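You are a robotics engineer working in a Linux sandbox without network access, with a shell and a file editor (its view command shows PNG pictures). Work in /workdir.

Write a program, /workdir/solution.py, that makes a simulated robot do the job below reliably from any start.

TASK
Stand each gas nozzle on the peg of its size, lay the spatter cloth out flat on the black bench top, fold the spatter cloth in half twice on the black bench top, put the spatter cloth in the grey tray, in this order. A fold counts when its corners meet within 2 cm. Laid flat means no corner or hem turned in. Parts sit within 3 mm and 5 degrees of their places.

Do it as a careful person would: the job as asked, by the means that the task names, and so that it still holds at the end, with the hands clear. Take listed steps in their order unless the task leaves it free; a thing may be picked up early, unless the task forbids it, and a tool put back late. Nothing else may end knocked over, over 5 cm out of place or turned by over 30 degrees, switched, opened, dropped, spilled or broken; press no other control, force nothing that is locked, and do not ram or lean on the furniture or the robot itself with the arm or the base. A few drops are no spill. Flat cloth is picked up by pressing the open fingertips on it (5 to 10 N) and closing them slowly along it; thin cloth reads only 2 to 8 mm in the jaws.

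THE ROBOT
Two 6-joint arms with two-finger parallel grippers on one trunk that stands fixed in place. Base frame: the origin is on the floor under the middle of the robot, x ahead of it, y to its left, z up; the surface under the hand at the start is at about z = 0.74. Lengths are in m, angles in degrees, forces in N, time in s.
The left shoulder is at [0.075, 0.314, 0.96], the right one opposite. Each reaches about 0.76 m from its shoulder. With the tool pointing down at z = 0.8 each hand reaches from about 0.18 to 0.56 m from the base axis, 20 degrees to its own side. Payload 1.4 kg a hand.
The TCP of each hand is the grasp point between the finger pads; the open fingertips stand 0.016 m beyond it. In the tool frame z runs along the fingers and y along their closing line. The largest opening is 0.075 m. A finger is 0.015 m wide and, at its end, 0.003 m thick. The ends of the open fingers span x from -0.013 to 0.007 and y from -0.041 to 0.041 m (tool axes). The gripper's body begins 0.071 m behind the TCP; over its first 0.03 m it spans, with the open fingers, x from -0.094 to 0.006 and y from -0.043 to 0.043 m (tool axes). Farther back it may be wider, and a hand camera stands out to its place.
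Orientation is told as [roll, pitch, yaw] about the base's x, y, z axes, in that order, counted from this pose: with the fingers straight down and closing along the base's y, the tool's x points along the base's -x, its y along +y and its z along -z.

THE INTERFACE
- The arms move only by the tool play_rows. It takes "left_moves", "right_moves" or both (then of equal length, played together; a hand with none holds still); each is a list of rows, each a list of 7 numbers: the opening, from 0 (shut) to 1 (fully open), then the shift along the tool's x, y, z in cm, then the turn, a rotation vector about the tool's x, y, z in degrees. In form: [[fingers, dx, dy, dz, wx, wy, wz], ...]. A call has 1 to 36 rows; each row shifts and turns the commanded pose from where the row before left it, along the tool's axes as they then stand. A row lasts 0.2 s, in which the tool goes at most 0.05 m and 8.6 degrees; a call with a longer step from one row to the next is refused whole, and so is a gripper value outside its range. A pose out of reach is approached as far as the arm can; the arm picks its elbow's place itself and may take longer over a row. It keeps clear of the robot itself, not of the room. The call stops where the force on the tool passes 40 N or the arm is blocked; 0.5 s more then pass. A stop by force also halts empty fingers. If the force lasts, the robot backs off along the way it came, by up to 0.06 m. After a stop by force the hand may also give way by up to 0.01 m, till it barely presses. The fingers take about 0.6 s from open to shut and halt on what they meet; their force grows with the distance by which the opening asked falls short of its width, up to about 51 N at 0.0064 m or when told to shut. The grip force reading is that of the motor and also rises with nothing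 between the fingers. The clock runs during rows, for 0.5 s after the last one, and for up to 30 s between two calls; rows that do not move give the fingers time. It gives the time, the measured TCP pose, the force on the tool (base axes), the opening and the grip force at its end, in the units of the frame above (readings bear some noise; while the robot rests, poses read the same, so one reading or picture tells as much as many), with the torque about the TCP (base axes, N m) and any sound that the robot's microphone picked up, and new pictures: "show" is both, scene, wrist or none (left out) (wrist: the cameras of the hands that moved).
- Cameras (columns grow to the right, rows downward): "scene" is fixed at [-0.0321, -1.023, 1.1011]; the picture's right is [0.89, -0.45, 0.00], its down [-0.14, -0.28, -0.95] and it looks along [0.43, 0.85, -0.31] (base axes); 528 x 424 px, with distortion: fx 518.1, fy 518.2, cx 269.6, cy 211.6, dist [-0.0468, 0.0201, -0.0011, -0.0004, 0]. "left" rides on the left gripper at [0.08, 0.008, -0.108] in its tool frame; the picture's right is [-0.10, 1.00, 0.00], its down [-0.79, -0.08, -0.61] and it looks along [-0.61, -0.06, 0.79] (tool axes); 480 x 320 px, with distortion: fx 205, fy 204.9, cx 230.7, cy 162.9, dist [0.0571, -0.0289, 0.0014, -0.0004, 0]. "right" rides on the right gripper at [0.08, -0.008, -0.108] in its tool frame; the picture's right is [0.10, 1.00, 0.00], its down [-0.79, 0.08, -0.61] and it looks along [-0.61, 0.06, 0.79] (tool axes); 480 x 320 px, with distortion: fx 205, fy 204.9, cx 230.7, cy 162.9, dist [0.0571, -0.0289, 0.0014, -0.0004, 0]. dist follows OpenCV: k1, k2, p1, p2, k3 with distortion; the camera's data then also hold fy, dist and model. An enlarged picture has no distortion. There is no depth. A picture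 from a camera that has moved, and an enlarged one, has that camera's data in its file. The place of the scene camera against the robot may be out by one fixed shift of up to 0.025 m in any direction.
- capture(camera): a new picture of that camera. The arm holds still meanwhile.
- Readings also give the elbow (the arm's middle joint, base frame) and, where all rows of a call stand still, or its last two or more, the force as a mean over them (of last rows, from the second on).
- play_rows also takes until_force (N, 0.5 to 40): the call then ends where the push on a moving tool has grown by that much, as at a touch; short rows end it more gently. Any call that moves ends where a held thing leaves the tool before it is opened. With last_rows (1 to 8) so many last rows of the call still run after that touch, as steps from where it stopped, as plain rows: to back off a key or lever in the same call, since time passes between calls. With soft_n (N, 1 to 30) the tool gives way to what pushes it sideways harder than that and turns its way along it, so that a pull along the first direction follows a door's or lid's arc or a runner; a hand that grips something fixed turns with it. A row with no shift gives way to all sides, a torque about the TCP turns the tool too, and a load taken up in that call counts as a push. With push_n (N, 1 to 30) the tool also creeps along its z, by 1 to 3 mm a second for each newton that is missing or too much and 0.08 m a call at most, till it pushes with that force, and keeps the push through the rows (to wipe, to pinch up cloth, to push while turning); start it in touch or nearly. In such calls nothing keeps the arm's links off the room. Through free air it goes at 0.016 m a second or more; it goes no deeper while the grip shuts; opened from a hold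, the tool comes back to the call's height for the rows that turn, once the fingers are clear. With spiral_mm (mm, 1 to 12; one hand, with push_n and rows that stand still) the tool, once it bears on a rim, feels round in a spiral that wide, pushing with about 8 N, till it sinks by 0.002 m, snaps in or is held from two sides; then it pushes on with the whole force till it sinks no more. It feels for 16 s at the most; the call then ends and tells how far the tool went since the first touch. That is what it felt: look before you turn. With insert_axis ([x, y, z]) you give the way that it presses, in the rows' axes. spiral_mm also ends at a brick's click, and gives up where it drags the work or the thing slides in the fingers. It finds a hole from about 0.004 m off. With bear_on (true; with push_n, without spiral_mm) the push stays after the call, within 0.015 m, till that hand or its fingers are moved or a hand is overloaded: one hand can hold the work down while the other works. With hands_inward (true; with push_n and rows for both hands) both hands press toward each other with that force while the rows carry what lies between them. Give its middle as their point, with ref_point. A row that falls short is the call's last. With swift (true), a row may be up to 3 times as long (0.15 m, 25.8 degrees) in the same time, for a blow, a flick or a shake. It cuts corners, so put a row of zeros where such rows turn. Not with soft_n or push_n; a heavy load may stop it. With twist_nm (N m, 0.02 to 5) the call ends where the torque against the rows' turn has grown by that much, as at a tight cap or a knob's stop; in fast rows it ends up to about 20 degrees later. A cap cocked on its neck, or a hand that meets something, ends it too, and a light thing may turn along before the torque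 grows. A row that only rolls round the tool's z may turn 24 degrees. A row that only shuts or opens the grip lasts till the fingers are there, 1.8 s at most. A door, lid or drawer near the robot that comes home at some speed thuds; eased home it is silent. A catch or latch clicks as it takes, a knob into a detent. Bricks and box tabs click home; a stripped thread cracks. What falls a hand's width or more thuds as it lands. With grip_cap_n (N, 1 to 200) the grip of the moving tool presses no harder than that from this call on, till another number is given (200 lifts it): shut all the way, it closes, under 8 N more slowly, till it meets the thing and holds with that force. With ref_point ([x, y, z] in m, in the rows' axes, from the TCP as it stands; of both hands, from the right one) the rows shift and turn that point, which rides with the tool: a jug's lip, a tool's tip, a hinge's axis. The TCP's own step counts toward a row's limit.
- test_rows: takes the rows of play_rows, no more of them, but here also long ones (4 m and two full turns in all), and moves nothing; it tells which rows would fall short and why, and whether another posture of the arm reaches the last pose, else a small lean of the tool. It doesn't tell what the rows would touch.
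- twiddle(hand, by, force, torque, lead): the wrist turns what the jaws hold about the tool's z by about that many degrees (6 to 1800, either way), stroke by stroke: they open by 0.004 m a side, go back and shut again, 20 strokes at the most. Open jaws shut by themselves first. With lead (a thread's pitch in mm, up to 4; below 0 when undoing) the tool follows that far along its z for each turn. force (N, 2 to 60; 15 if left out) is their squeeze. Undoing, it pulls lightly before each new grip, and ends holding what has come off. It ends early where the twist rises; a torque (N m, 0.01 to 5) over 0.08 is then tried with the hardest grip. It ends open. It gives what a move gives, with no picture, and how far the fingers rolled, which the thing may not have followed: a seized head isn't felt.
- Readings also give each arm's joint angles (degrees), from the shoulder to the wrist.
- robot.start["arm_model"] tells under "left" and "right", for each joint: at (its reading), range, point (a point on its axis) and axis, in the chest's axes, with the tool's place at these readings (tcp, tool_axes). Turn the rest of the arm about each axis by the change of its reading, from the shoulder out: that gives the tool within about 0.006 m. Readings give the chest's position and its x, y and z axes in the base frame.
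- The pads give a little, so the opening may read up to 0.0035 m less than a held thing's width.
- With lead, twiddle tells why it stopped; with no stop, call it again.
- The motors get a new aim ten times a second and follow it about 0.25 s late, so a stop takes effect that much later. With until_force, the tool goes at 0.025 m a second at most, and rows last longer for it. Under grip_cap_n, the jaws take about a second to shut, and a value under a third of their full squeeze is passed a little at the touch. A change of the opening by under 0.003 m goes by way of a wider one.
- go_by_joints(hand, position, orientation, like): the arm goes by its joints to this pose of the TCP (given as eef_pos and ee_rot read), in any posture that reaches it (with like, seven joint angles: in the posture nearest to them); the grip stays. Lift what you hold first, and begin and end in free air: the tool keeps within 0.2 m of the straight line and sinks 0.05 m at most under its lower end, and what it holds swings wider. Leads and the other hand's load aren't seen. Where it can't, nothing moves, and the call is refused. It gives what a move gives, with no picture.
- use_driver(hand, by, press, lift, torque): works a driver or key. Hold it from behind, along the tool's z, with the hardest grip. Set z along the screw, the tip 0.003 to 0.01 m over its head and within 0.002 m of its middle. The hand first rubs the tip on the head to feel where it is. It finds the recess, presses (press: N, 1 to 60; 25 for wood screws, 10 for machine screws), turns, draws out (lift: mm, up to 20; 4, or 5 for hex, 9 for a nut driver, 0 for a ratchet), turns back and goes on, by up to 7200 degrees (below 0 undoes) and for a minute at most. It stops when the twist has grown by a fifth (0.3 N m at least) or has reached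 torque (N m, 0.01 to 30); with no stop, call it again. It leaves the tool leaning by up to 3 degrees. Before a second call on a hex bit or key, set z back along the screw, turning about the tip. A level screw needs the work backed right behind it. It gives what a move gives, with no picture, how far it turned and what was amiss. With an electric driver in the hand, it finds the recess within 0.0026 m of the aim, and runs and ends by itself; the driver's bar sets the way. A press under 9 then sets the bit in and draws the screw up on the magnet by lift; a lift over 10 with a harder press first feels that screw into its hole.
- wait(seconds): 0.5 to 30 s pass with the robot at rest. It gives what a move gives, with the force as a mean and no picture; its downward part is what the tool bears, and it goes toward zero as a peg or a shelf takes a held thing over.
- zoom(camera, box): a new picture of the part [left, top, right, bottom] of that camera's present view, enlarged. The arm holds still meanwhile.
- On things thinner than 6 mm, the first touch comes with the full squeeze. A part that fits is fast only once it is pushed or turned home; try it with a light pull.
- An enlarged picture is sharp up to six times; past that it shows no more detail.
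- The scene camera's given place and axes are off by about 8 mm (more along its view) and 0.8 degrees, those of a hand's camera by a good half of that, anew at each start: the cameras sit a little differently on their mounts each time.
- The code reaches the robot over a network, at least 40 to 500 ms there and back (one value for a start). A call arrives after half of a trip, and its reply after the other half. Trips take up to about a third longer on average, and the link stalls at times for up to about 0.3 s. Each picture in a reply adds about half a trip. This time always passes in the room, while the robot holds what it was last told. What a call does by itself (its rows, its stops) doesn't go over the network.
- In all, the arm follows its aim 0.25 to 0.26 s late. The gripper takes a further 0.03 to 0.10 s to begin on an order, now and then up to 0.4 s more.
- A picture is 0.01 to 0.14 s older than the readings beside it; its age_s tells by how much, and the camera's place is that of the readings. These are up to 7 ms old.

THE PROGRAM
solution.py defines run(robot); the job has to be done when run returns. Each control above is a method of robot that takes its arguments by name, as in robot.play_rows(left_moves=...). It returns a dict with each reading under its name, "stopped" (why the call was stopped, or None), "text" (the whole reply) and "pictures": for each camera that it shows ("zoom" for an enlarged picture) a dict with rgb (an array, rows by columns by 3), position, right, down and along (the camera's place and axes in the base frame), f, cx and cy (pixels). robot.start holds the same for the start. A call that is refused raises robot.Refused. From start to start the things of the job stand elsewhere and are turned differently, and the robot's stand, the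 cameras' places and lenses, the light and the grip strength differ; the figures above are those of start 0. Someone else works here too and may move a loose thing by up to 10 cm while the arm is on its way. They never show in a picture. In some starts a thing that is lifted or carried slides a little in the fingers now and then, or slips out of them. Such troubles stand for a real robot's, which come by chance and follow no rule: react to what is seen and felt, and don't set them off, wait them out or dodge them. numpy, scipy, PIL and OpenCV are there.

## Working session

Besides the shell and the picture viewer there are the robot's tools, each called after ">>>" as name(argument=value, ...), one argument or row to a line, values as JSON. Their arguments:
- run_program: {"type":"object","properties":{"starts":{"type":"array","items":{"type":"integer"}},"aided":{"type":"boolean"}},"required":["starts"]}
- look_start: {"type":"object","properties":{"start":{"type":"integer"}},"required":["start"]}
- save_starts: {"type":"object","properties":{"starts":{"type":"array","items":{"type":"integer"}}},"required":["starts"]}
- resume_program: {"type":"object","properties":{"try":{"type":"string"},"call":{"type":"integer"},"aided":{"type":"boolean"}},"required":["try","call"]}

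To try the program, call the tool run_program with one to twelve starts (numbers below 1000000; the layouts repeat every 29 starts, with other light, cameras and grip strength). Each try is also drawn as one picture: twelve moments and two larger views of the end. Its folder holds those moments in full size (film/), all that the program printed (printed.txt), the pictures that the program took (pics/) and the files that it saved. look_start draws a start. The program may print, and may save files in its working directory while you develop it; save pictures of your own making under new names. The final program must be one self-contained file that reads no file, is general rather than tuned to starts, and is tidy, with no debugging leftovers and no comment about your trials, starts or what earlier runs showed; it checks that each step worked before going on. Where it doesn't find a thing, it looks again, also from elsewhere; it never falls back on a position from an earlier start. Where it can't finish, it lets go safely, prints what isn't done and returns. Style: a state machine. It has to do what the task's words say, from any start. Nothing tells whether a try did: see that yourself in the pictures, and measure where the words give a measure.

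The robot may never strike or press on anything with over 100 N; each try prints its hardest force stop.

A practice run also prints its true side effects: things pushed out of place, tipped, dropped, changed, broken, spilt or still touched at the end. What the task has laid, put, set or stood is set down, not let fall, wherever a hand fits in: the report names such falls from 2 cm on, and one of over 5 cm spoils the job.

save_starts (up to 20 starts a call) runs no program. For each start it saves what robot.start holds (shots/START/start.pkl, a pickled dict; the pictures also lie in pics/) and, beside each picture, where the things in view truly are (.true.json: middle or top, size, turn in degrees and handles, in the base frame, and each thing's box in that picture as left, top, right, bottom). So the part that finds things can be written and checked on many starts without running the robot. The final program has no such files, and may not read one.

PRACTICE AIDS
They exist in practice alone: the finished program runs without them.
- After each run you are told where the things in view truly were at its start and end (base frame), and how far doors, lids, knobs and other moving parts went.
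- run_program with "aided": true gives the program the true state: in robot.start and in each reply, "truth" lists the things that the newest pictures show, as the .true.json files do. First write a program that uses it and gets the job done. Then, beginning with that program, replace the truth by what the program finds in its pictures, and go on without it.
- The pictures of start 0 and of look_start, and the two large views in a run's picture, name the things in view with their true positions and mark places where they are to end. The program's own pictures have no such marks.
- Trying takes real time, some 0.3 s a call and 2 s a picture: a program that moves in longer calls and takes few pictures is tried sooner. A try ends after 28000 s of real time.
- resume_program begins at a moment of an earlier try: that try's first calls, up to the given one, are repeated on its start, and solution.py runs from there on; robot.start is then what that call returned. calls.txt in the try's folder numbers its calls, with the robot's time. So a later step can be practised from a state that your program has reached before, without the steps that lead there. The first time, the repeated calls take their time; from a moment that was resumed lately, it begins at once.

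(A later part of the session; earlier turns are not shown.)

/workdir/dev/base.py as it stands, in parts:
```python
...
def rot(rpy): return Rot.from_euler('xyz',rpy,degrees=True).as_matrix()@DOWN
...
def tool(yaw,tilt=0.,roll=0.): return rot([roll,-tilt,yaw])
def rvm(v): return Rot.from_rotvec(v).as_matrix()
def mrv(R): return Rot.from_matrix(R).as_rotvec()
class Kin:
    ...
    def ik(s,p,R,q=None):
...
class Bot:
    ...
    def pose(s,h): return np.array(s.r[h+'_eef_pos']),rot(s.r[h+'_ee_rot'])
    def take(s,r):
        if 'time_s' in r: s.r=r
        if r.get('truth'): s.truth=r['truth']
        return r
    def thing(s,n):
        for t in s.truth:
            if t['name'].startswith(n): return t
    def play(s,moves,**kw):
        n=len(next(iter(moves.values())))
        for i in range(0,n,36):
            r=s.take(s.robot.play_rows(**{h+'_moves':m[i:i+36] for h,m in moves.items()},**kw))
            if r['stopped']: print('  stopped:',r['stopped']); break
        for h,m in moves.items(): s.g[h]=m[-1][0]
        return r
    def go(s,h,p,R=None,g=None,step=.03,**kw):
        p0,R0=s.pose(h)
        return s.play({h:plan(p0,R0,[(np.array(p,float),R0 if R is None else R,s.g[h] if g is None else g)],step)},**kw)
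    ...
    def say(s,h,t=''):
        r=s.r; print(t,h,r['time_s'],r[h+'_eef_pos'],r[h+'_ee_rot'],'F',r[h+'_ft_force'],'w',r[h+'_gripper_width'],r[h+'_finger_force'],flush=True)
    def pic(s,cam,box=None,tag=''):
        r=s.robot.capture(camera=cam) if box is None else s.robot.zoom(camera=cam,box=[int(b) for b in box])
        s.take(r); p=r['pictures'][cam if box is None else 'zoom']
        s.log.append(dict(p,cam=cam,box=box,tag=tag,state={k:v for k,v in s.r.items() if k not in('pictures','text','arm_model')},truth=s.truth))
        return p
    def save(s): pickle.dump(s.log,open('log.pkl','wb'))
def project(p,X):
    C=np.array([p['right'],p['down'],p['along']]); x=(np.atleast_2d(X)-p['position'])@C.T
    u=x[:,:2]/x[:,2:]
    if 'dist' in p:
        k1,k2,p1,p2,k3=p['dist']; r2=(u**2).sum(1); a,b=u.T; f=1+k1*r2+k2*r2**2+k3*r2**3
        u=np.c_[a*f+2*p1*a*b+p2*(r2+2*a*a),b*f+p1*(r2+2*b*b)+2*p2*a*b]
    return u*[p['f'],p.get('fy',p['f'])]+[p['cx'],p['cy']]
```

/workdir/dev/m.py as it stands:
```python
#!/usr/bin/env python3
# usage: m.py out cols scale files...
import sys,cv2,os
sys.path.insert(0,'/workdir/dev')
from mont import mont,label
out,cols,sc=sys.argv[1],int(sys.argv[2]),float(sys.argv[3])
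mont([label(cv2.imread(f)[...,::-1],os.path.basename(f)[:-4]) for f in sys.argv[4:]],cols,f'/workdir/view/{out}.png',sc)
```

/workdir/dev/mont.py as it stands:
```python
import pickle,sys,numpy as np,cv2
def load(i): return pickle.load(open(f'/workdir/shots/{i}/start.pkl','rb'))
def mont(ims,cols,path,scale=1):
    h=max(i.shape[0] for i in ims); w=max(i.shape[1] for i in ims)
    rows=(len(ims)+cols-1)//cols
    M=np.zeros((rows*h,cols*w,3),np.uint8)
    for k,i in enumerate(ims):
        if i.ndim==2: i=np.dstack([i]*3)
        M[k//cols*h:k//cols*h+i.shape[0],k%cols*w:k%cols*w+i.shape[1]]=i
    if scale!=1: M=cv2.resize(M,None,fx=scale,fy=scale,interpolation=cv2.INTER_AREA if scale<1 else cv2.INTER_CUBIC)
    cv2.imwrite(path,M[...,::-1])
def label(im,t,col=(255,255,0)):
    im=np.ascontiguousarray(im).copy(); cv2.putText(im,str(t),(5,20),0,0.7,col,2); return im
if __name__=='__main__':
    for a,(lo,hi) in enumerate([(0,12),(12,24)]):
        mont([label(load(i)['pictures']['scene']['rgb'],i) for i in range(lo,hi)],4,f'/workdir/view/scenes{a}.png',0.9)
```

View /workdir/view/a.png

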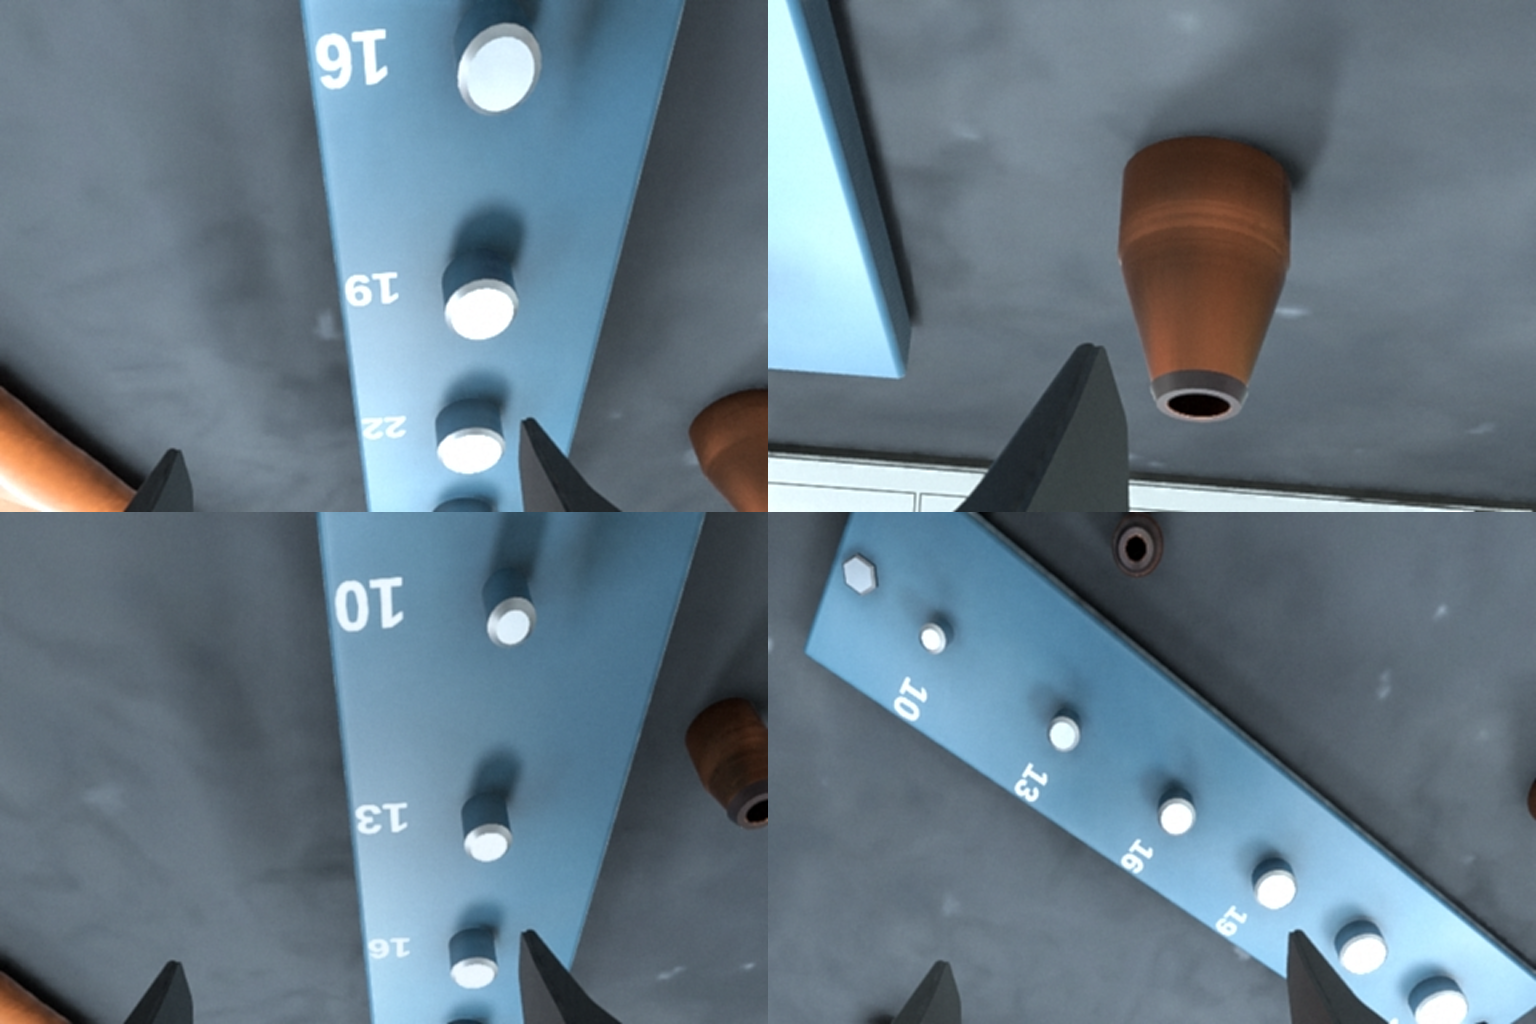

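```bash
cd /workdir; cat > dev/fit0.py <<'E'
import sys; sys.path.insert(0,'/workdir/dev')
from base import *
from mont import *
from scipy.ndimage import map_coordinates, gaussian_filter, gaussian_filter1d
def cam(p,x):
    q=dict(p); R=rvm(x[3:6]); q['position']=p['position']+x[:3]
    for k in('right','down','along'): q[k]=R@p[k]
    return q
def ray(p,u):
    u=np.atleast_2d(u).astype(float)
    K=np.array([[p['f'],0,p['cx']],[0,p.get('fy',p['f']),p['cy']],[0,0,1]])
    n=cv2.undistortPoints(u[:,None],K,np.array(p.get('dist',np.zeros(5)),float))[:,0]
    return np.c_[n,np.ones(len(n))]@np.array([p['right'],p['down'],p['along']])
def onz(p,u,z):
    d=ray(p,u); return p['position']+d*((z-p['position'][2])/d[:,2:])
G0=np.array([.35,.072,.010,.0533,.010,0.,.001])  # L W T pitch h dr chamfer
def strip_pts(G,eye,org=np.array([.47,.411,.74])):
    L,W,T,P,H,dr,ch=G; X=[];N=[];K=[]
    for s in(-1,1):
        for x in np.linspace(-.47,.47,48): X.append([x*L,s*W/2,T]);N.append([0,s,0]);K.append(0)
        for y in np.linspace(-.4,.4,12): X.append([s*L/2,y*W,T]);N.append([s,0,0]);K.append(0)
    for i in range(6):
        r=(10+3*i)/2000+dr
        for a in np.linspace(0,2*np.pi,20,endpoint=False):
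            n=np.array([np.cos(a),np.sin(a),0]); c=np.array([(i-2.5)*P,0,T+H])
            v=eye-org-c
            low=(v@n+v[2])>0
            X.append(c+n*r-[0,0,ch] if low else c+n*(r-ch));N.append(n);K.append(1)
    return np.array(X)+org,np.array(N,float),np.array(K)
def find(p,X,N,K,rng,F):
    u=project(p,X); t=project(p,X+1e-4*np.cross([0,0,1],N))-u; o=project(p,X+1e-4*N)-u
    n=np.c_[t[:,1],-t[:,0]]; n/=np.linalg.norm(n,axis=1)[:,None]; n*=np.sign((n*o).sum(1))[:,None]
    s=np.arange(-rng-1,rng+1.01,.5); P=u[:,None]+s[None,:,None]*n[:,None]
    H,W=F[0].shape; ok=(P[...,0].min(1)>1)&(P[...,0].max(1)<W-2)&(P[...,1].min(1)>1)&(P[...,1].max(1)<H-2)&((X-p['position'])@p['along']>.03)
    v=np.where(K[:,None]==0,map_coordinates(F[0],[P[...,1],P[...,0]],order=1),map_coordinates(F[1],[P[...,1],P[...,0]],order=1))
    g=-np.gradient(v,axis=1)*2; i=np.argmax(g[:,2:-2],1)+2; a=np.arange(len(u))
    y0,y1,y2=g[a,i-1],g[a,i],g[a,i+1]; d=s[i]+.5*np.clip((y0-y2)/(2*(y0-2*y1+y2)-1e-9),-1,1)
    ok&=y1>6
    return u+d[:,None]*n,n,ok
def feats(p):
    im=gaussian_filter(p['rgb'].astype(float),(.7,.7,0)); r,g,b=im.transpose(2,0,1)
    return [(b-.6*r), r-.5*b]
if __name__=='__main__':
  L=pickle.load(open('/workdir/runs/005_start21/log.pkl','rb'))
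  E={};ims=[];x=np.r_[0,0,0,0,0,0.]
  for i in range(3,22):
    if i%2==0: continue
    p=L[i];q=L[i+1];best=None
    for trial in range(12):
      x=np.r_[0,0,0,np.random.randn(3)*.04*(trial>0)]
      for pp,rng in[(p,14),(p,10),(p,6),(p,4),(p,3),(p,2)]:
        c=cam(pp,x); X,N,K=strip_pts(G0,c['position']); U,n,ok=find(c,X,N,K,rng,feats(pp))
        s=least_squares(lambda x:np.r_[((project(cam(pp,x),X[ok])-U[ok])*n[ok]).sum(1),x[:3]/.01,x[3:]/.07],x,loss='cauchy',f_scale=rng/4,x_scale=.01); x=s.x
      sc=(np.abs(s.fun[:-6])<.6).sum()
      if best is None or sc>best[0]: best=(sc,x)
    x=best[1]
    for rng in(4,3):
        D=[]
        for pp in(p,q):
            c=cam(pp,x); X,N,K=strip_pts(G0,c['position']); D.append((pp,X,*find(c,X,N,K,rng,feats(pp))))
        s=least_squares(lambda x:np.concatenate([((project(cam(pp,x),X[ok])-U[ok])*n[ok]).sum(1) for pp,X,U,n,ok in D]+[x[:3]/.01,x[3:]/.07]),x,loss='cauchy',f_scale=.7,x_scale=.01); x=s.x
    E[i]=x
  G=G0.copy(); ks=list(E)
  for it in range(3):
    D=[]
    for j,i in enumerate(ks):
      for pp in(L[i],L[i+1]):
        c=cam(pp,E[i]); X,N,K=strip_pts(G,c['position']); D.append((j,pp,c['position'],*find(c,X,N,K,3,feats(pp))))
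    def f(z):
        g=np.r_[z[:2],.01,.0533,z[2:5]]
        return np.concatenate([((project(cam(pp,z[5+6*j:11+6*j]),strip_pts(g,e)[0][ok])-U[ok])*n[ok]).sum(1) for j,pp,e,U,n,ok in D])
    s=least_squares(f,np.concatenate([G[[0,1,4,5,6]]]+[E[i] for i in ks]),loss='cauchy',f_scale=.5,x_scale=.01,max_nfev=6)
    G=np.r_[s.x[:2],.01,.0533,s.x[2:5]]; print(G.round(5),np.median(np.abs(s.fun)))
    for j,i in enumerate(ks): E[i]=s.x[5+6*j:11+6*j]
  for i in ks:
    p=L[i];x=E[i];st=p['state'];tcp=np.array(st['left_eef_pos']);R=rot(st['left_ee_rot'])
    d=p['position']+x[:3]+rvm(x[3:])@(tcp-p['position'])-tcp
    print(i,st['left_ee_rot'],st['left_joint angles'],'cam',(x[:3]*1000).round(1),'tcp',(d*1000).round(1),'rot base',np.degrees(x[3:]).round(1),'tool',np.degrees(R.T@x[3:]).round(1))
    im=L[i+1]['rgb'].copy();c=cam(L[i+1],x)
    for u in project(c,strip_pts(G,c['position'])[0]):
        if abs(u).max()<1000: cv2.circle(im,tuple(np.round(u).astype(int)),1,(255,0,0),-1)
    ims.append(im)
  mont(ims,4,'view/a.png',.8)
  pickle.dump((E,G),open('dev/cal21.pkl','wb'))
E
time python3 dev/fit0.py
```

```text
[ 0.34733  0.07161  0.01     0.0533   0.01421 -0.00071  0.00377] 0.3167321020043576
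[ 0.34748  0.07155  0.01     0.0533   0.01401 -0.00088  0.0031 ] 0.28394164780416353
[ 0.3477   0.07159  0.01     0.0533   0.01414 -0.00089  0.00314] 0.2884478234008017
3 [0.2, -0.3, 0.1] [-19.3, 45.2, 0.0, 52.3, 82.1, 90.1, -19.3] cam [7.5 6.5 3.7] tcp [4.4 2.2 1.9] rot base [-2.9  1.7  0.8] tool [ 2.9  1.7 -0.8]
5 [1.3, -8.1, -0.3] [-14.4, 60.0, 0.0, 28.7, 83.2, 89.2, -14.5] cam [12.4  4.   7.4] tcp [6.3 1.4 1.7] rot base [-1.8  3.7  0.2] tool [ 1.7  3.7 -0.4]
7 [2.0, 4.0, 39.9] [-3.7, 28.7, 0.0, 77.7, 78.0, 89.2, 36.1] cam [10.8  1.9  5.6] tcp [5.3 0.8 2.6] rot base [-1.3  2.2  1.4] tool [-0.3  2.5 -1.4]
9 [-0.1, 0.2, -50.0] [-12.2, 29.0, 0.0, 82.5, 68.7, 90.1, -62.2] cam [ 6.4  7.2 -1.9] tcp [3.3 1.6 0.5] rot base [-3.2  2.   0.5] tool [ 3.6 -1.2 -0.4]
11 [-0.5, -20.9, 0.4] [-10.1, 42.5, 0.0, 62.5, 54.5, 86.1, -9.1] cam [8.1 2.7 5.6] tcp [ 3.3  1.4 -1.2] rot base [-1.6  3.6  0.5] tool [ 1.3  3.6 -1. ]
13 [-0.2, -0.2, 0.1] [-10.1, 42.8, 0.0, 73.6, 63.4, 89.8, -9.9] cam [6.1 5.1 3.8] tcp [2.5 1.5 1.6] rot base [-2.5  1.9  0.8] tool [ 2.5  1.9 -0.8]
15 [0.6, -18.9, -0.4] [-10.4, 36.9, 0.0, 91.6, 32.8, 87.1, -10.2] cam [2.5 0.8 1. ] tcp [-0.4 -1.2 -2.8] rot base [-1.5  2.2  0. ] tool [ 1.5  2.1 -0.5]
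17 [-0.1, -20.0, 0.5] [-14.6, 15.3, 0.0, 125.0, 20.3, 85.1, -13.3] cam [ 1.8 -3.2 -0.5] tcp [-0.1 -3.9 -3.3] rot base [-0.7  1.5  0.1] tool [ 0.6  1.5 -0.4]
19 [-0.3, -1.3, -0.2] [-13.5, 23.7, 0.0, 108.6, 46.5, 89.4, -13.7] cam [4.  2.7 3. ] tcp [ 1.7 -0.1  1.5] rot base [-2.2  1.3  0.9] tool [ 2.2  1.3 -0.9]
21 [-0.3, -0.1, -0.2] [-18.9, 46.4, 0.0, 50.7, 82.8, 89.7, -19.1] cam [8.  6.1 2.5] tcp [5.  0.7 0.9] rot base [-3.2  1.6  0.6] tool [ 3.2  1.6 -0.6]
real	0m33.911s
user	0m32.801s
sys	0m2.070s
```

View /workdir/view/a.png

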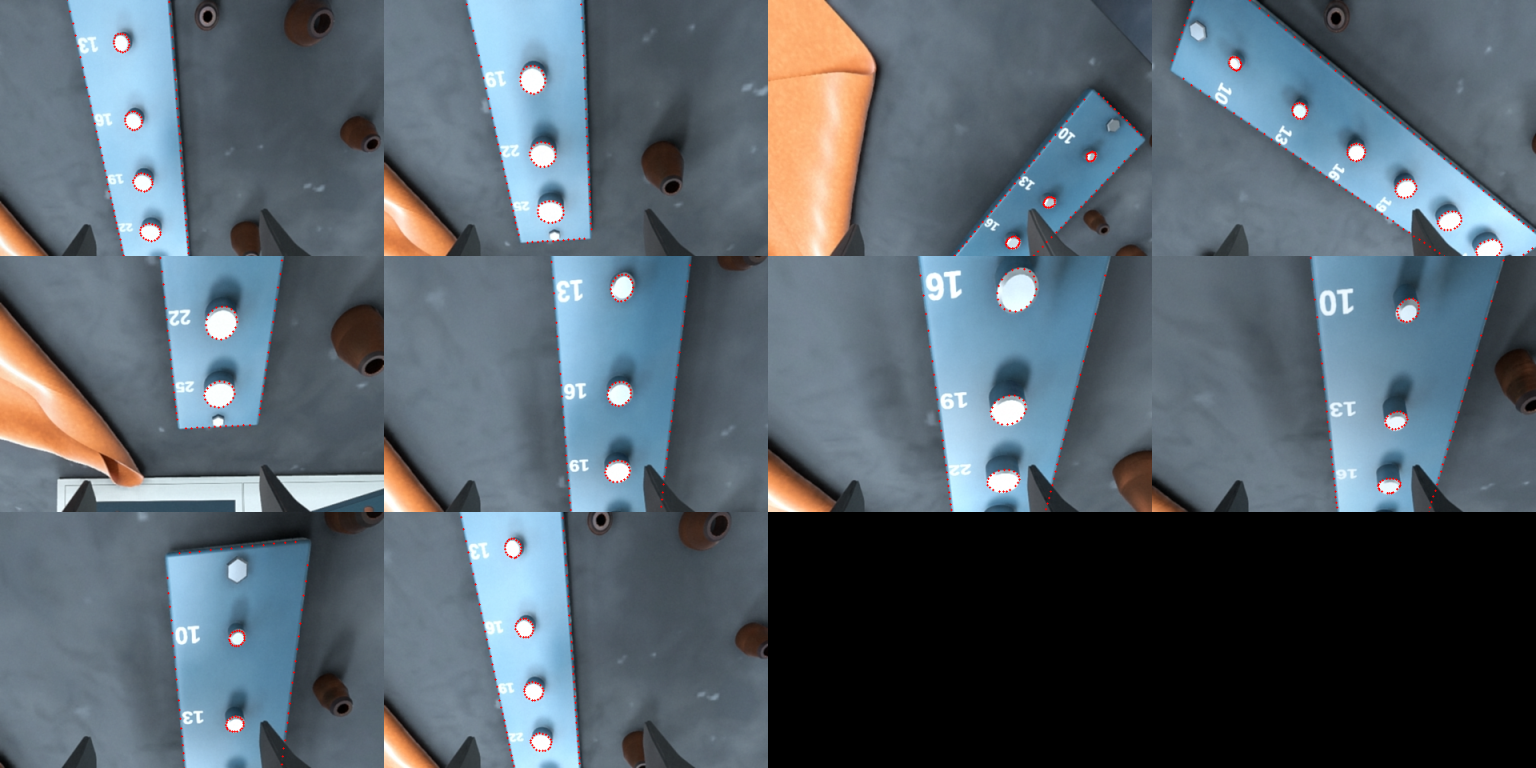

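```bash
cd /workdir; cat >> dev/base.py <<'E'
def cl(b,t=''):
    c=b.thing('spatter'); print('   cloth',t,c['own_corners'],c['lies_open'],c['top_z'],{k:v for k,v in c.items() if k not in('own_corners','lies_open','top_z','corners','name','centre','box')},round(time.time()-T0),flush=True); return np.array(c['own_corners'])
T0=time.time()
def pinch(b,h,p,R,op=.04,n=8,f=7):
    b.go(h,np.r_[p[:2],.80],R,op/.075); b.go(h,np.r_[p[:2],.768],R,step=.015); b.say(h,'above')
    g=op/.075
    b.play({h:[[g,0,0,0,0,0,0]]*6},push_n=f); b.say(h,'pressed')
    b.play({h:[[g*(1-(i+1)/n),0,0,0,0,0,0] for i in range(n)]+[[0,0,0,0,0,0,0]]*2},push_n=f); b.say(h,'closed')
E
cat > dev/e2.py <<'E'
def run(robot):
    b=Bot(robot); h='left'; C=cl(b)
    E=rvm(np.radians([2.2,-1.7,-.7]))
    R=E@tool(-45,0)
    p=C[0]+[-.022,0,0]
    b.go(h,np.r_[p[:2],.85],R); b.pic(h)
    pinch(b,h,p,R,op=.025); b.pic(h,[150,60,330,180]); cl(b)
    b.go(h,np.r_[p[:2],.79],step=.01); b.say(h); b.pic(h,[120,40,360,200]); cl(b)
    b.go(h,np.r_[p[:2],.84],step=.01); b.say(h); b.pic(h); cl(b)
    h='right'; p=C[1]+[.02,.025,0]; R=tool(0,0)
    pinch(b,h,p,R,op=.035); b.pic(h,[150,60,330,180]); cl(b)
    b.go(h,np.r_[p[:2],.79],step=.01); b.say(h); b.pic(h,[120,40,360,200]); cl(b)
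    b.go(h,np.r_[p[:2],.84],step=.01); b.say(h); b.pic(h); cl(b)
    b.pic('scene',[150,90,400,290])
    b.save()
E
cat dev/base.py dev/e2.py > solution.py
```

```text
(no output)
```

>>> run_program(
  starts=[21],
  aided=true,
)

```text
start 21: the program ran to its end; ended at 29 s after 21 calls; force stops 0; side effects: none; picture: runs/006_start21/film.png
truly, at the start (base frame, m): ten millimetre gas nozzle middle [0.378, 0.471, 0.756], turned 170.0 degrees; thirteen millimetre gas nozzle middle [0.285, 0.463, 0.758], turned 46.0 degrees; sixteen millimetre gas nozzle middle [0.468, 0.596, 0.759], turned -119.0 degrees; nineteen millimetre gas nozzle middle [0.408, 0.623, 0.761], turned 20.0 degrees; twenty-two millimetre gas nozzle middle [0.387, 0.542, 0.762], turned 0.0 degrees; twenty-five millimetre gas nozzle middle [0.571, 0.507, 0.763], turned -29.0 degrees; spatter cloth middle [0.515, 0.141, 0.745], its own corners [[0.477, 0.116, 0.744], [0.351, -0.058, 0.741], [0.393, 0.073, 0.742], [0.729, 0.32, 0.752]], 52% lying open; black bench top top [0.6, 0.12, 0.74], turned -90.0 degrees; grey tray top [0.555, -0.311, 0.744], turned -92.0 degrees
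truly, at the end (base frame, m): ten millimetre gas nozzle middle [0.378, 0.471, 0.756], turned 170.0 degrees; thirteen millimetre gas nozzle middle [0.285, 0.463, 0.758], turned 46.0 degrees; sixteen millimetre gas nozzle middle [0.468, 0.596, 0.759], turned -119.0 degrees; nineteen millimetre gas nozzle middle [0.408, 0.623, 0.761], turned 20.0 degrees; twenty-two millimetre gas nozzle middle [0.387, 0.542, 0.762], turned 0.0 degrees; twenty-five millimetre gas nozzle middle [0.571, 0.507, 0.763], turned -29.0 degrees; spatter cloth middle [0.512, 0.138, 0.745], its own corners [[0.47, 0.112, 0.744], [0.35, -0.061, 0.741], [0.39, 0.068, 0.742], [0.726, 0.316, 0.747]], 52% lying open; black bench top top [0.6, 0.12, 0.74], turned -90.0 degrees; grey tray top [0.555, -0.311, 0.744], turned -92.0 degrees; grey tray middle [0.555, -0.311, 0.757], turned -92.0 degrees
   cloth  [[0.477, 0.116, 0.744], [0.351, -0.058, 0.741], [0.393, 0.073, 0.742], [0.729, 0.32, 0.752]] 0.52 0.768 {} 0
above left 7.1 [0.454, 0.1156, 0.7679] [2.8, 1.0, -45.9] F [0.9, 0.4, 0.0] w 0.0245 0.1
pressed left 9.0 [0.4554, 0.1149, 0.7594] [3.0, 0.6, -46.0] F [-1.7, 0.8, 4.4] w 0.0245 0.1
closed left 12.3 [0.459, 0.1175, 0.7589] [4.3, 0.6, -46.4] F [-1.2, 0.5, 7.6] w 0.0 45.2
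   cloth  [[0.472, 0.111, 0.742], [0.35, -0.06, 0.741], [0.391, 0.069, 0.742], [0.726, 0.316, 0.747]] 0.52 0.768 {} 25
 left 14.1 [0.4555, 0.1184, 0.7623] [4.1, 1.3, -46.3] F [3.3, -1.2, 0.0] w 0.0 44.7
   cloth  [[0.47, 0.112, 0.743], [0.35, -0.061, 0.741], [0.39, 0.067, 0.742], [0.726, 0.316, 0.747]] 0.52 0.768 {} 31
 left 16.7 [0.4501, 0.1179, 0.8366] [3.1, 2.4, -46.4] F [1.0, -0.3, -0.9] w 0.0 45.1
   cloth  [[0.47, 0.112, 0.744], [0.35, -0.061, 0.741], [0.39, 0.068, 0.742], [0.726, 0.316, 0.747]] 0.52 0.768 {} 37
above right 19.6 [0.3283, -0.0226, 0.8789] [0.6, -0.5, 0.0] F [0.2, 0.2, 0.3] w 0.035 0.1
pressed right 21.6 [0.3285, -0.0228, 0.86] [0.6, -0.4, 0.0] F [-0.2, -0.2, 0.7] w 0.035 0.1
closed right 24.4 [0.329, -0.0212, 0.8285] [0.4, -0.4, 0.1] F [0.3, 0.5, 0.4] w 0.0 45.1
   cloth  [[0.47, 0.112, 0.744], [0.35, -0.061, 0.741], [0.39, 0.068, 0.742], [0.726, 0.316, 0.747]] 0.52 0.768 {} 48
 right 26.5 [0.3579, -0.0345, 0.796] [-0.2, 0.2, 0.0] F [-1.8, -1.3, 0.3] w 0.0 45.3
   cloth  [[0.47, 0.112, 0.744], [0.35, -0.061, 0.741], [0.39, 0.068, 0.742], [0.726, 0.316, 0.747]] 0.52 0.768 {} 51
 right 28.2 [0.3666, -0.0347, 0.8164] [-0.6, 0.7, 0.1] F [-1.6, -0.4, -0.7] w 0.0 45.6
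   cloth  [[0.47, 0.112, 0.744], [0.35, -0.061, 0.741], [0.39, 0.068, 0.742], [0.726, 0.316, 0.747]] 0.52 0.768 {} 54
```

```bash
cd /workdir/runs/006_start21/pics; ../../../dev/m.py a 4 0.9 $(ls *.png | tail -n +4)
```

```text
(no output)
```

View /workdir/view/a.png

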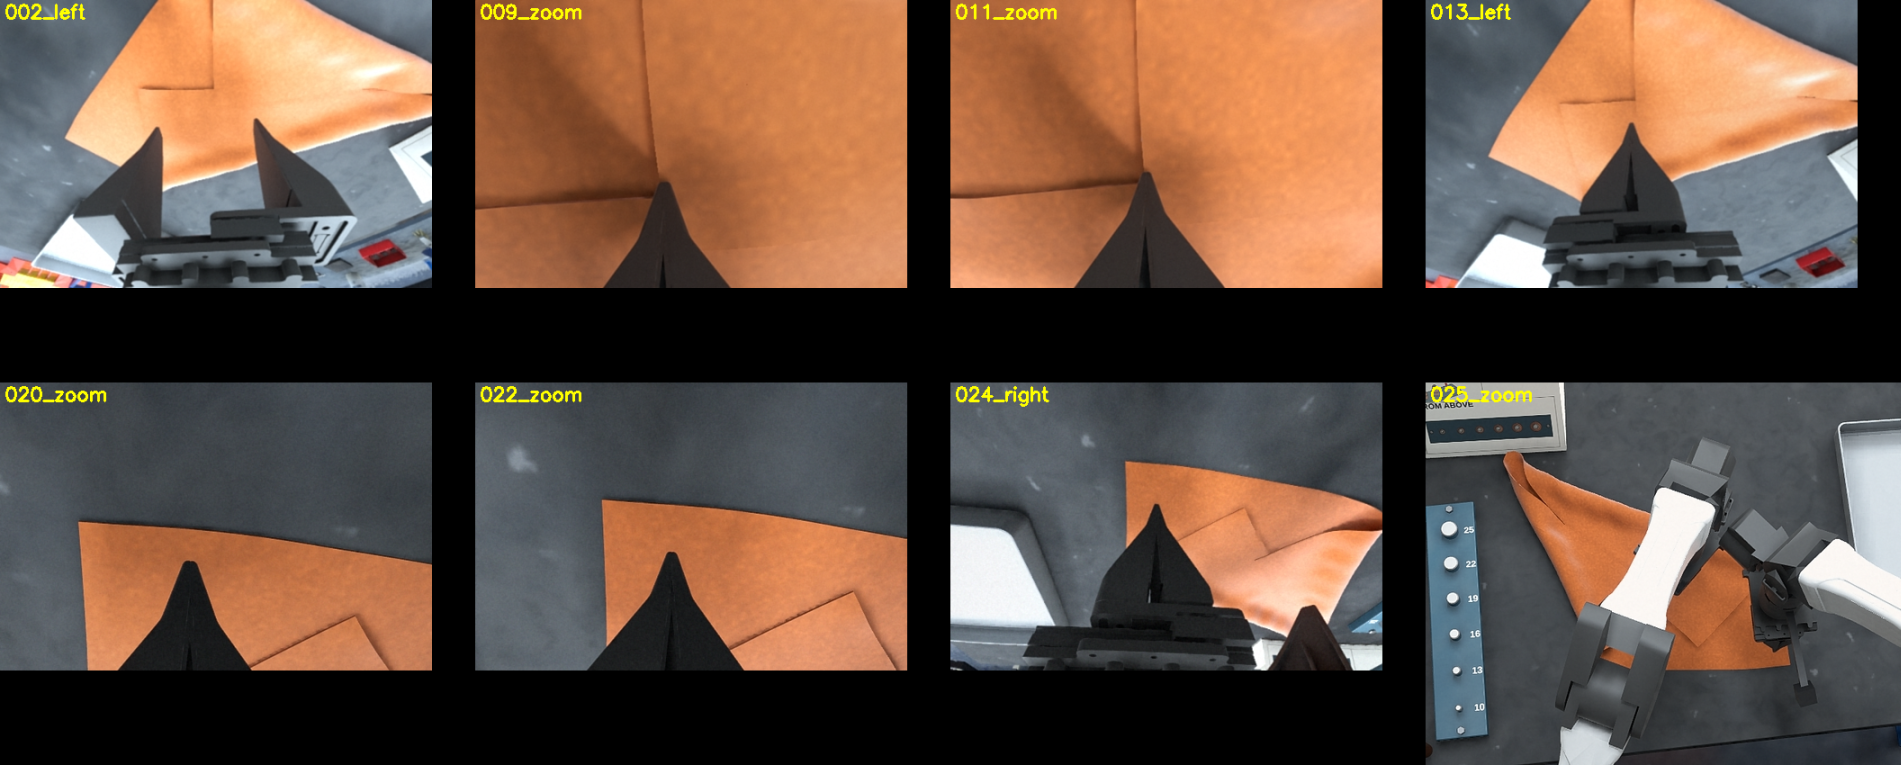

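```bash
cd /workdir; python3 - <<'E'
s=open('dev/base.py').read()
s=s.replace("""        if 'time_s' in r: s.r=r
""","""        if 'time_s' in r:
            s.r=r
            x={k:v for k,v in r.items() if not k.startswith(('left_','right_','chest','time_s','text','truth','pictures','stopped')) and 'joints allow' not in k}
            if x: print('   note',x)
""")
open('dev/base.py','w').write(s)
E
cat > dev/e2.py <<'E'
def run(robot):
    b=Bot(robot); C=cl(b)
    b.go('right',[.3,-.25,.95])
    h='left'
    E=rvm(np.radians([2.2,-1.7,-.7]))
    for p,yaw,op,f in [([.40,.16],-45,.06,8),([.45,.15],-45,.04,8),([.39,.00],-45,.05,8)]:
        R=E@tool(yaw,0); p=np.array(p)
        pinch(b,h,p,R,op=op,f=f,n=10); b.pic(h,[150,60,330,180]); cl(b)
        b.go(h,np.r_[p[:2],.80],step=.01); b.say(h); b.pic(h,[120,40,360,200]); cl(b)
        b.go(h,np.r_[p[:2],.76],step=.01); b.go(h,np.r_[p[:2],.76],g=.6); b.go(h,np.r_[p[:2],.85]); b.pic(h,[120,0,360,160]); cl(b)
    print(b.r['text'][-600:])
    b.save()
E
cat dev/base.py dev/e2.py > solution.py
```

```text
(no output)
```

>>> run_program(
  starts=[21],
  aided=true,
)

```text
start 21: the program ran to its end; ended at 49 s after 34 calls; force stops 0; side effects: none; picture: runs/007_start21/film.png
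truly, at the start (base frame, m): ten millimetre gas nozzle middle [0.378, 0.471, 0.756], turned 170.0 degrees; thirteen millimetre gas nozzle middle [0.285, 0.463, 0.758], turned 46.0 degrees; sixteen millimetre gas nozzle middle [0.468, 0.596, 0.759], turned -119.0 degrees; nineteen millimetre gas nozzle middle [0.408, 0.623, 0.761], turned 20.0 degrees; twenty-two millimetre gas nozzle middle [0.387, 0.542, 0.762], turned 0.0 degrees; twenty-five millimetre gas nozzle middle [0.571, 0.507, 0.763], turned -29.0 degrees; spatter cloth middle [0.515, 0.141, 0.745], its own corners [[0.477, 0.116, 0.744], [0.351, -0.058, 0.741], [0.393, 0.073, 0.742], [0.729, 0.32, 0.752]], 52% lying open; black bench top top [0.6, 0.12, 0.74], turned -90.0 degrees; grey tray top [0.555, -0.311, 0.744], turned -92.0 degrees
truly, at the end (base frame, m): ten millimetre gas nozzle middle [0.378, 0.471, 0.756], turned 170.0 degrees; thirteen millimetre gas nozzle middle [0.285, 0.463, 0.758], turned 46.0 degrees; sixteen millimetre gas nozzle middle [0.468, 0.596, 0.759], turned -119.0 degrees; nineteen millimetre gas nozzle middle [0.408, 0.623, 0.761], turned 20.0 degrees; twenty-two millimetre gas nozzle middle [0.387, 0.542, 0.762], turned 0.0 degrees; twenty-five millimetre gas nozzle middle [0.571, 0.507, 0.763], turned -29.0 degrees; spatter cloth middle [0.5, 0.139, 0.746], its own corners [[0.452, 0.119, 0.751], [0.339, -0.025, 0.741], [0.383, 0.078, 0.743], [0.706, 0.318, 0.747]], 49% lying open; black bench top top [0.6, 0.12, 0.74], turned -90.0 degrees; grey tray top [0.555, -0.311, 0.744], turned -92.0 degrees; grey tray middle [0.555, -0.311, 0.757], turned -92.0 degrees
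58.8
   cloth  [[0.468, 0.108, 0.751], [0.338, -0.031, 0.741], [0.395, 0.079, 0.742], [0.724, 0.314, 0.743]] 0.49 0.773 {} 24
 left 15.0 [0.3997, 0.1618, 0.7746] [3.3, 0.8, -45.9] F [1.5, -1.4, -0.7] w 0.0023 58.9
   cloth  [[0.465, 0.112, 0.755], [0.339, -0.031, 0.741], [0.392, 0.079, 0.743], [0.724, 0.314, 0.743]] 0.5 0.774 {} 31
   cloth  [[0.464, 0.114, 0.748], [0.339, -0.033, 0.741], [0.39, 0.078, 0.742], [0.724, 0.314, 0.743]] 0.5 0.77 {} 43
above left 22.3 [0.4515, 0.1469, 0.7704] [2.6, 0.4, -45.8] F [-1.5, 0.8, 1.1] w 0.0397 0.0
pressed left 24.2 [0.453, 0.1472, 0.7584] [2.7, 0.1, -45.7] F [-1.3, -0.1, 4.5] w 0.0399 0.3
closed left 27.8 [0.453, 0.1471, 0.7575] [2.7, 0.2, -45.7] F [-2.9, 0.7, 7.5] w 0.003 59.3
   cloth  [[0.472, 0.129, 0.75], [0.338, -0.022, 0.741], [0.39, 0.083, 0.742], [0.705, 0.319, 0.747]] 0.48 0.767 {} 62
 left 29.8 [0.4486, 0.1522, 0.7705] [2.3, 1.4, -45.6] F [-0.1, -1.0, -1.1] w 0.003 59.2
   cloth  [[0.468, 0.134, 0.76], [0.337, -0.022, 0.741], [0.388, 0.086, 0.742], [0.705, 0.318, 0.747]] 0.48 0.775 {} 70
   cloth  [[0.451, 0.119, 0.751], [0.335, -0.03, 0.741], [0.382, 0.078, 0.742], [0.706, 0.318, 0.747]] 0.5 0.767 {} 81
above left 37.5 [0.3901, 0.0002, 0.7696] [2.9, 0.9, -45.4] F [-3.0, 2.8, 1.4] w 0.0502 0.0
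pressed left 39.4 [0.3934, -0.0024, 0.7607] [2.9, 0.1, -45.4] F [0.6, 0.8, 5.1] w 0.0502 0.0
closed left 42.9 [0.3935, -0.0033, 0.7588] [2.6, -0.1, -45.3] F [0.4, -0.4, 8.5] w 0.0 38.8
   cloth  [[0.452, 0.119, 0.751], [0.364, -0.025, 0.741], [0.384, 0.079, 0.743], [0.706, 0.318, 0.747]] 0.48 0.767 {} 97
 left 44.9 [0.3863, 0.0045, 0.7657] [2.6, 1.6, -45.3] F [-0.4, 0.1, -0.8] w 0.0 38.6
   cloth  [[0.452, 0.119, 0.751], [0.343, -0.026, 0.741], [0.383, 0.078, 0.743], [0.706, 0.318, 0.747]] 0.49 0.767 {} 103
   cloth  [[0.452, 0.119, 0.751], [0.339, -0.025, 0.741], [0.383, 0.078, 0.743], [0.706, 0.318, 0.747]] 0.49 0.767 {} 111
ft_gripper_width: 0.0446
left_finger_force: 0.0
left_joint angles: [43.5, 56.8, 0.0, 53.7, 70.8, 92.9, -1.9]
left_elbow: [0.2349, 0.1339, 1.104]
right_eef_pos: [0.3031, -0.2517, 0.9493]
right_ee_rot: [-0.2, 0.4, -0.1]
right_ft_force: [0.8, -0.1, 0.0]
right_moment: [0.0, -0.01, -0.03]
right_gripper_width: 0.075
right_finger_force: 0.1
right_joint angles: [9.6, 5.0, 0.0, 106.4, 69.0, 90.2, 9.7]
right_elbow: [0.1031, -0.293, 1.2228]
left joints allow a turn about the tool's z of: [120.0, -120.0]
chest position: [-0.0, 0.0001, 0.9602]
chest axes: [[1.0, 0.0, 0.0], [0.0, 1.0, 0.0], [0.0, 0.0, 1.0]]
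```

```bash
cd /workdir; cat > dev/last.sh <<'E'
#!/bin/bash
# last.sh cols scale [skip]
d=$(ls -d /workdir/runs/*_start* | tail -1); cd $d/pics; /workdir/dev/m.py a $1 $2 $(ls *.png | tail -n +${3:-4})
E
chmod +x dev/last.sh; dev/last.sh 3 1; head -12 $(ls -d /workdir/runs/*_start* | tail -1)/printed.txt | cut -c1-300
```

```text
   cloth  [[0.477, 0.116, 0.744], [0.351, -0.058, 0.741], [0.393, 0.073, 0.742], [0.729, 0.32, 0.752]] 0.52 0.768 {} 0
above left 7.5 [0.4029, 0.1587, 0.7728] [2.8, 0.4, -45.6] F [0.3, 1.0, -0.1] w 0.06 0.1
pressed left 9.4 [0.4039, 0.1585, 0.7584] [2.8, 0.3, -45.6] F [-0.1, 0.2, 3.9] w 0.06 0.4
closed left 13.0 [0.4056, 0.16, 0.7574] [3.5, 0.2, -45.7] F [-1.6, 0.3, 9.0] w 0.0023 58.8
   cloth  [[0.468, 0.108, 0.751], [0.338, -0.031, 0.741], [0.395, 0.079, 0.742], [0.724, 0.314, 0.743]] 0.49 0.773 {} 24
 left 15.0 [0.3997, 0.1618, 0.7746] [3.3, 0.8, -45.9] F [1.5, -1.4, -0.7] w 0.0023 58.9
   cloth  [[0.465, 0.112, 0.755], [0.339, -0.031, 0.741], [0.392, 0.079, 0.743], [0.724, 0.314, 0.743]] 0.5 0.774 {} 31
   cloth  [[0.464, 0.114, 0.748], [0.339, -0.033, 0.741], [0.39, 0.078, 0.742], [0.724, 0.314, 0.743]] 0.5 0.77 {} 43
above left 22.3 [0.4515, 0.1469, 0.7704] [2.6, 0.4, -45.8] F [-1.5, 0.8, 1.1] w 0.0397 0.0
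pressed left 24.2 [0.453, 0.1472, 0.7584] [2.7, 0.1, -45.7] F [-1.3, -0.1, 4.5] w 0.0399 0.3
closed left 27.8 [0.453, 0.1471, 0.7575] [2.7, 0.2, -45.7] F [-2.9, 0.7, 7.5] w 0.003 59.3
   cloth  [[0.472, 0.129, 0.75], [0.338, -0.022, 0.741], [0.39, 0.083, 0.742], [0.705, 0.319, 0.747]] 0.48 0.767 {} 62
```

View /workdir/view/a.png

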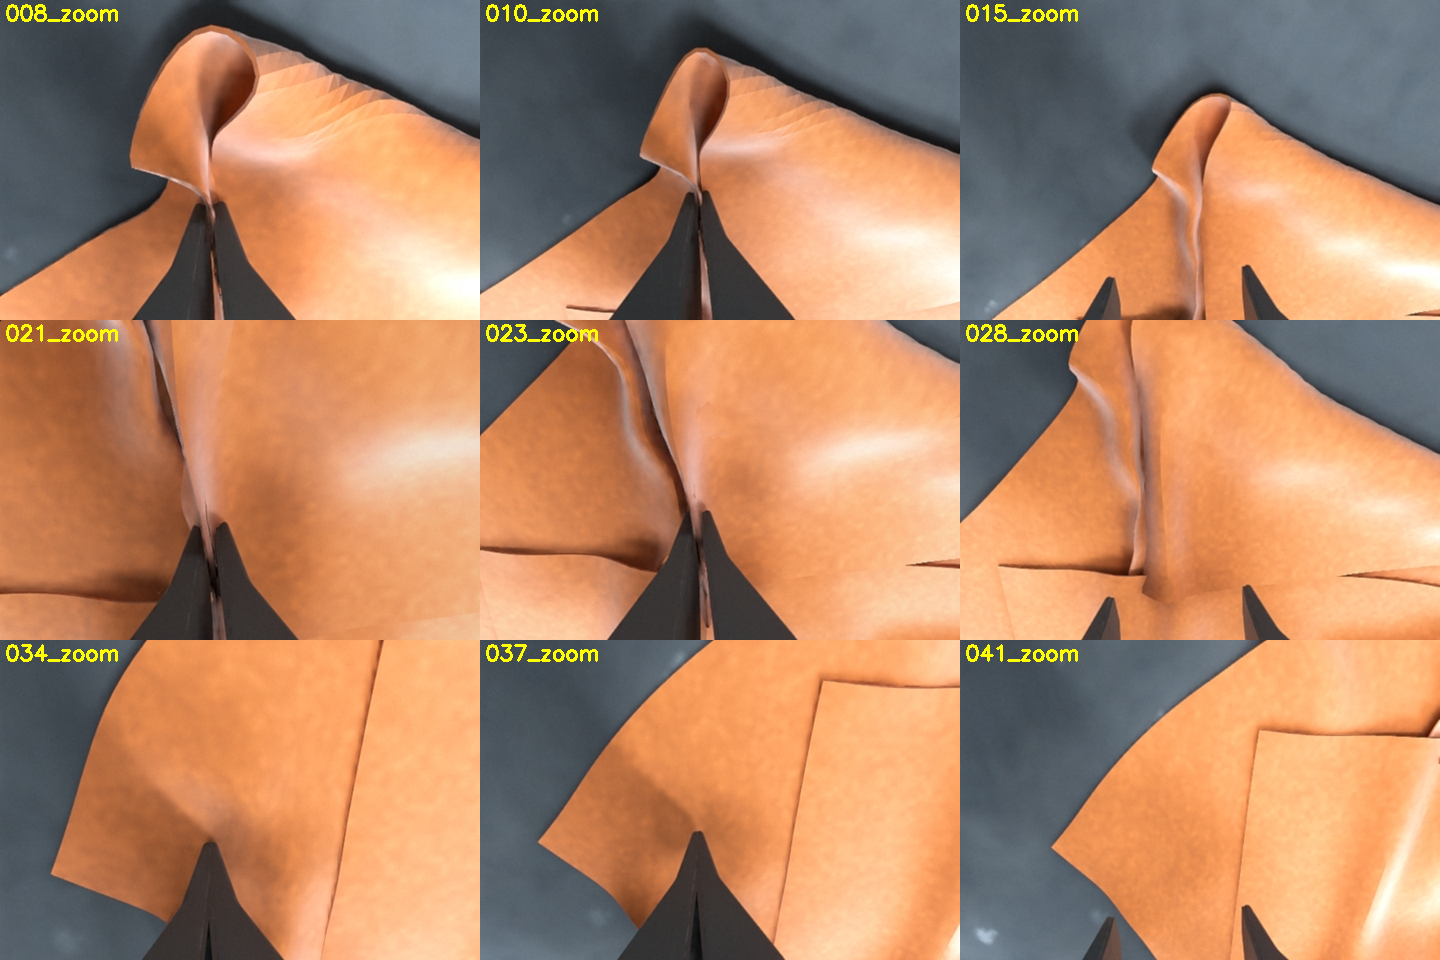

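```bash
cd /workdir; cat > dev/e3.py <<'E'
def run(robot):
    b=Bot(robot); bx,by=b.thing('black')['top'][:2]; S=np.array([bx-.13,by+.29,.74])
    K={h:Kin(robot.start['arm_model'][h],np.array(robot.start['chest position'])) for h in('left','right')}
    rs=np.random.RandomState(3)
    b.go('right',[.25,-.3,.97])
    for h,N in(('left',16),('right',9)):
        n=0
        while n<N:
            if h=='left': p=np.array([rs.uniform(.25,min(.55,bx-.05)),S[1]+rs.uniform(-.3,.15),rs.uniform(.83,.95)])
            else: p=np.array([rs.uniform(.25,.5),S[1]+rs.uniform(-.4,-.1),rs.uniform(.83,.95)])
            R=tool(rs.uniform(-80,80),rs.uniform(-10,30))
            q,ok=K[h].ik(p,R)
            if not ok or (np.minimum(q-K[h].rng[:,0],K[h].rng[:,1]-q)<.1).any() or q[2]<.6: continue
            c=p+R@[.08,0,-.108]; X=S+np.outer(np.linspace(-.14,.14,6),[1,0,0]); C=R@np.array([[0,1,0],[-.79,0,-.61],[-.61,0,.79]]).T
            x=(X-c)@C; u=x[:,:2]/x[:,2:]
            vis=(x[:,2]>0)&(np.abs(u[:,0])<1)&(u[:,1]>-.75)&(u[:,1]<.05)
            if vis.sum()<3: continue
            n+=1
            b.go(h,(b.pose(h)[0]+p)/2*[1,1,0]+[0,0,.92],b.pose(h)[1]@rvm(mrv(b.pose(h)[1].T@R)/2),step=.045); b.go(h,p,R,step=.045); b.say(h)
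            b.pic(h); U=project(b.log[-1],X[vis]); lo=U.min(0)-35; hi=U.max(0)+35; w=max(hi[0]-lo[0],1.5*(hi[1]-lo[1])); w=min(w,300); m=(lo+hi)/2
            l=np.clip(m[0]-w/2,0,480-w); t=np.clip(m[1]-w/3,0,320-w/1.5)
            b.pic(h,[l,t,l+w,t+w/1.5])
        if h=='left':
            for p,R in(([S[0]-.03,S[1]-.03,.82],tool(60,25)),([S[0]+.03,S[1]-.03,.82],tool(60,25))):
                b.go(h,[*p[:2],.9],R); b.go(h,p,R); b.pic(h,tag='close'); b.pic(h,[150,30,310,137],tag='close')
            b.go(h,[.3,.5,.95],tool(0)); b.go(h,[.15,.58,.95],tool(30))
    b.save()
E
cat dev/base.py dev/e3.py > solution.py
```

```text
(no output)
```

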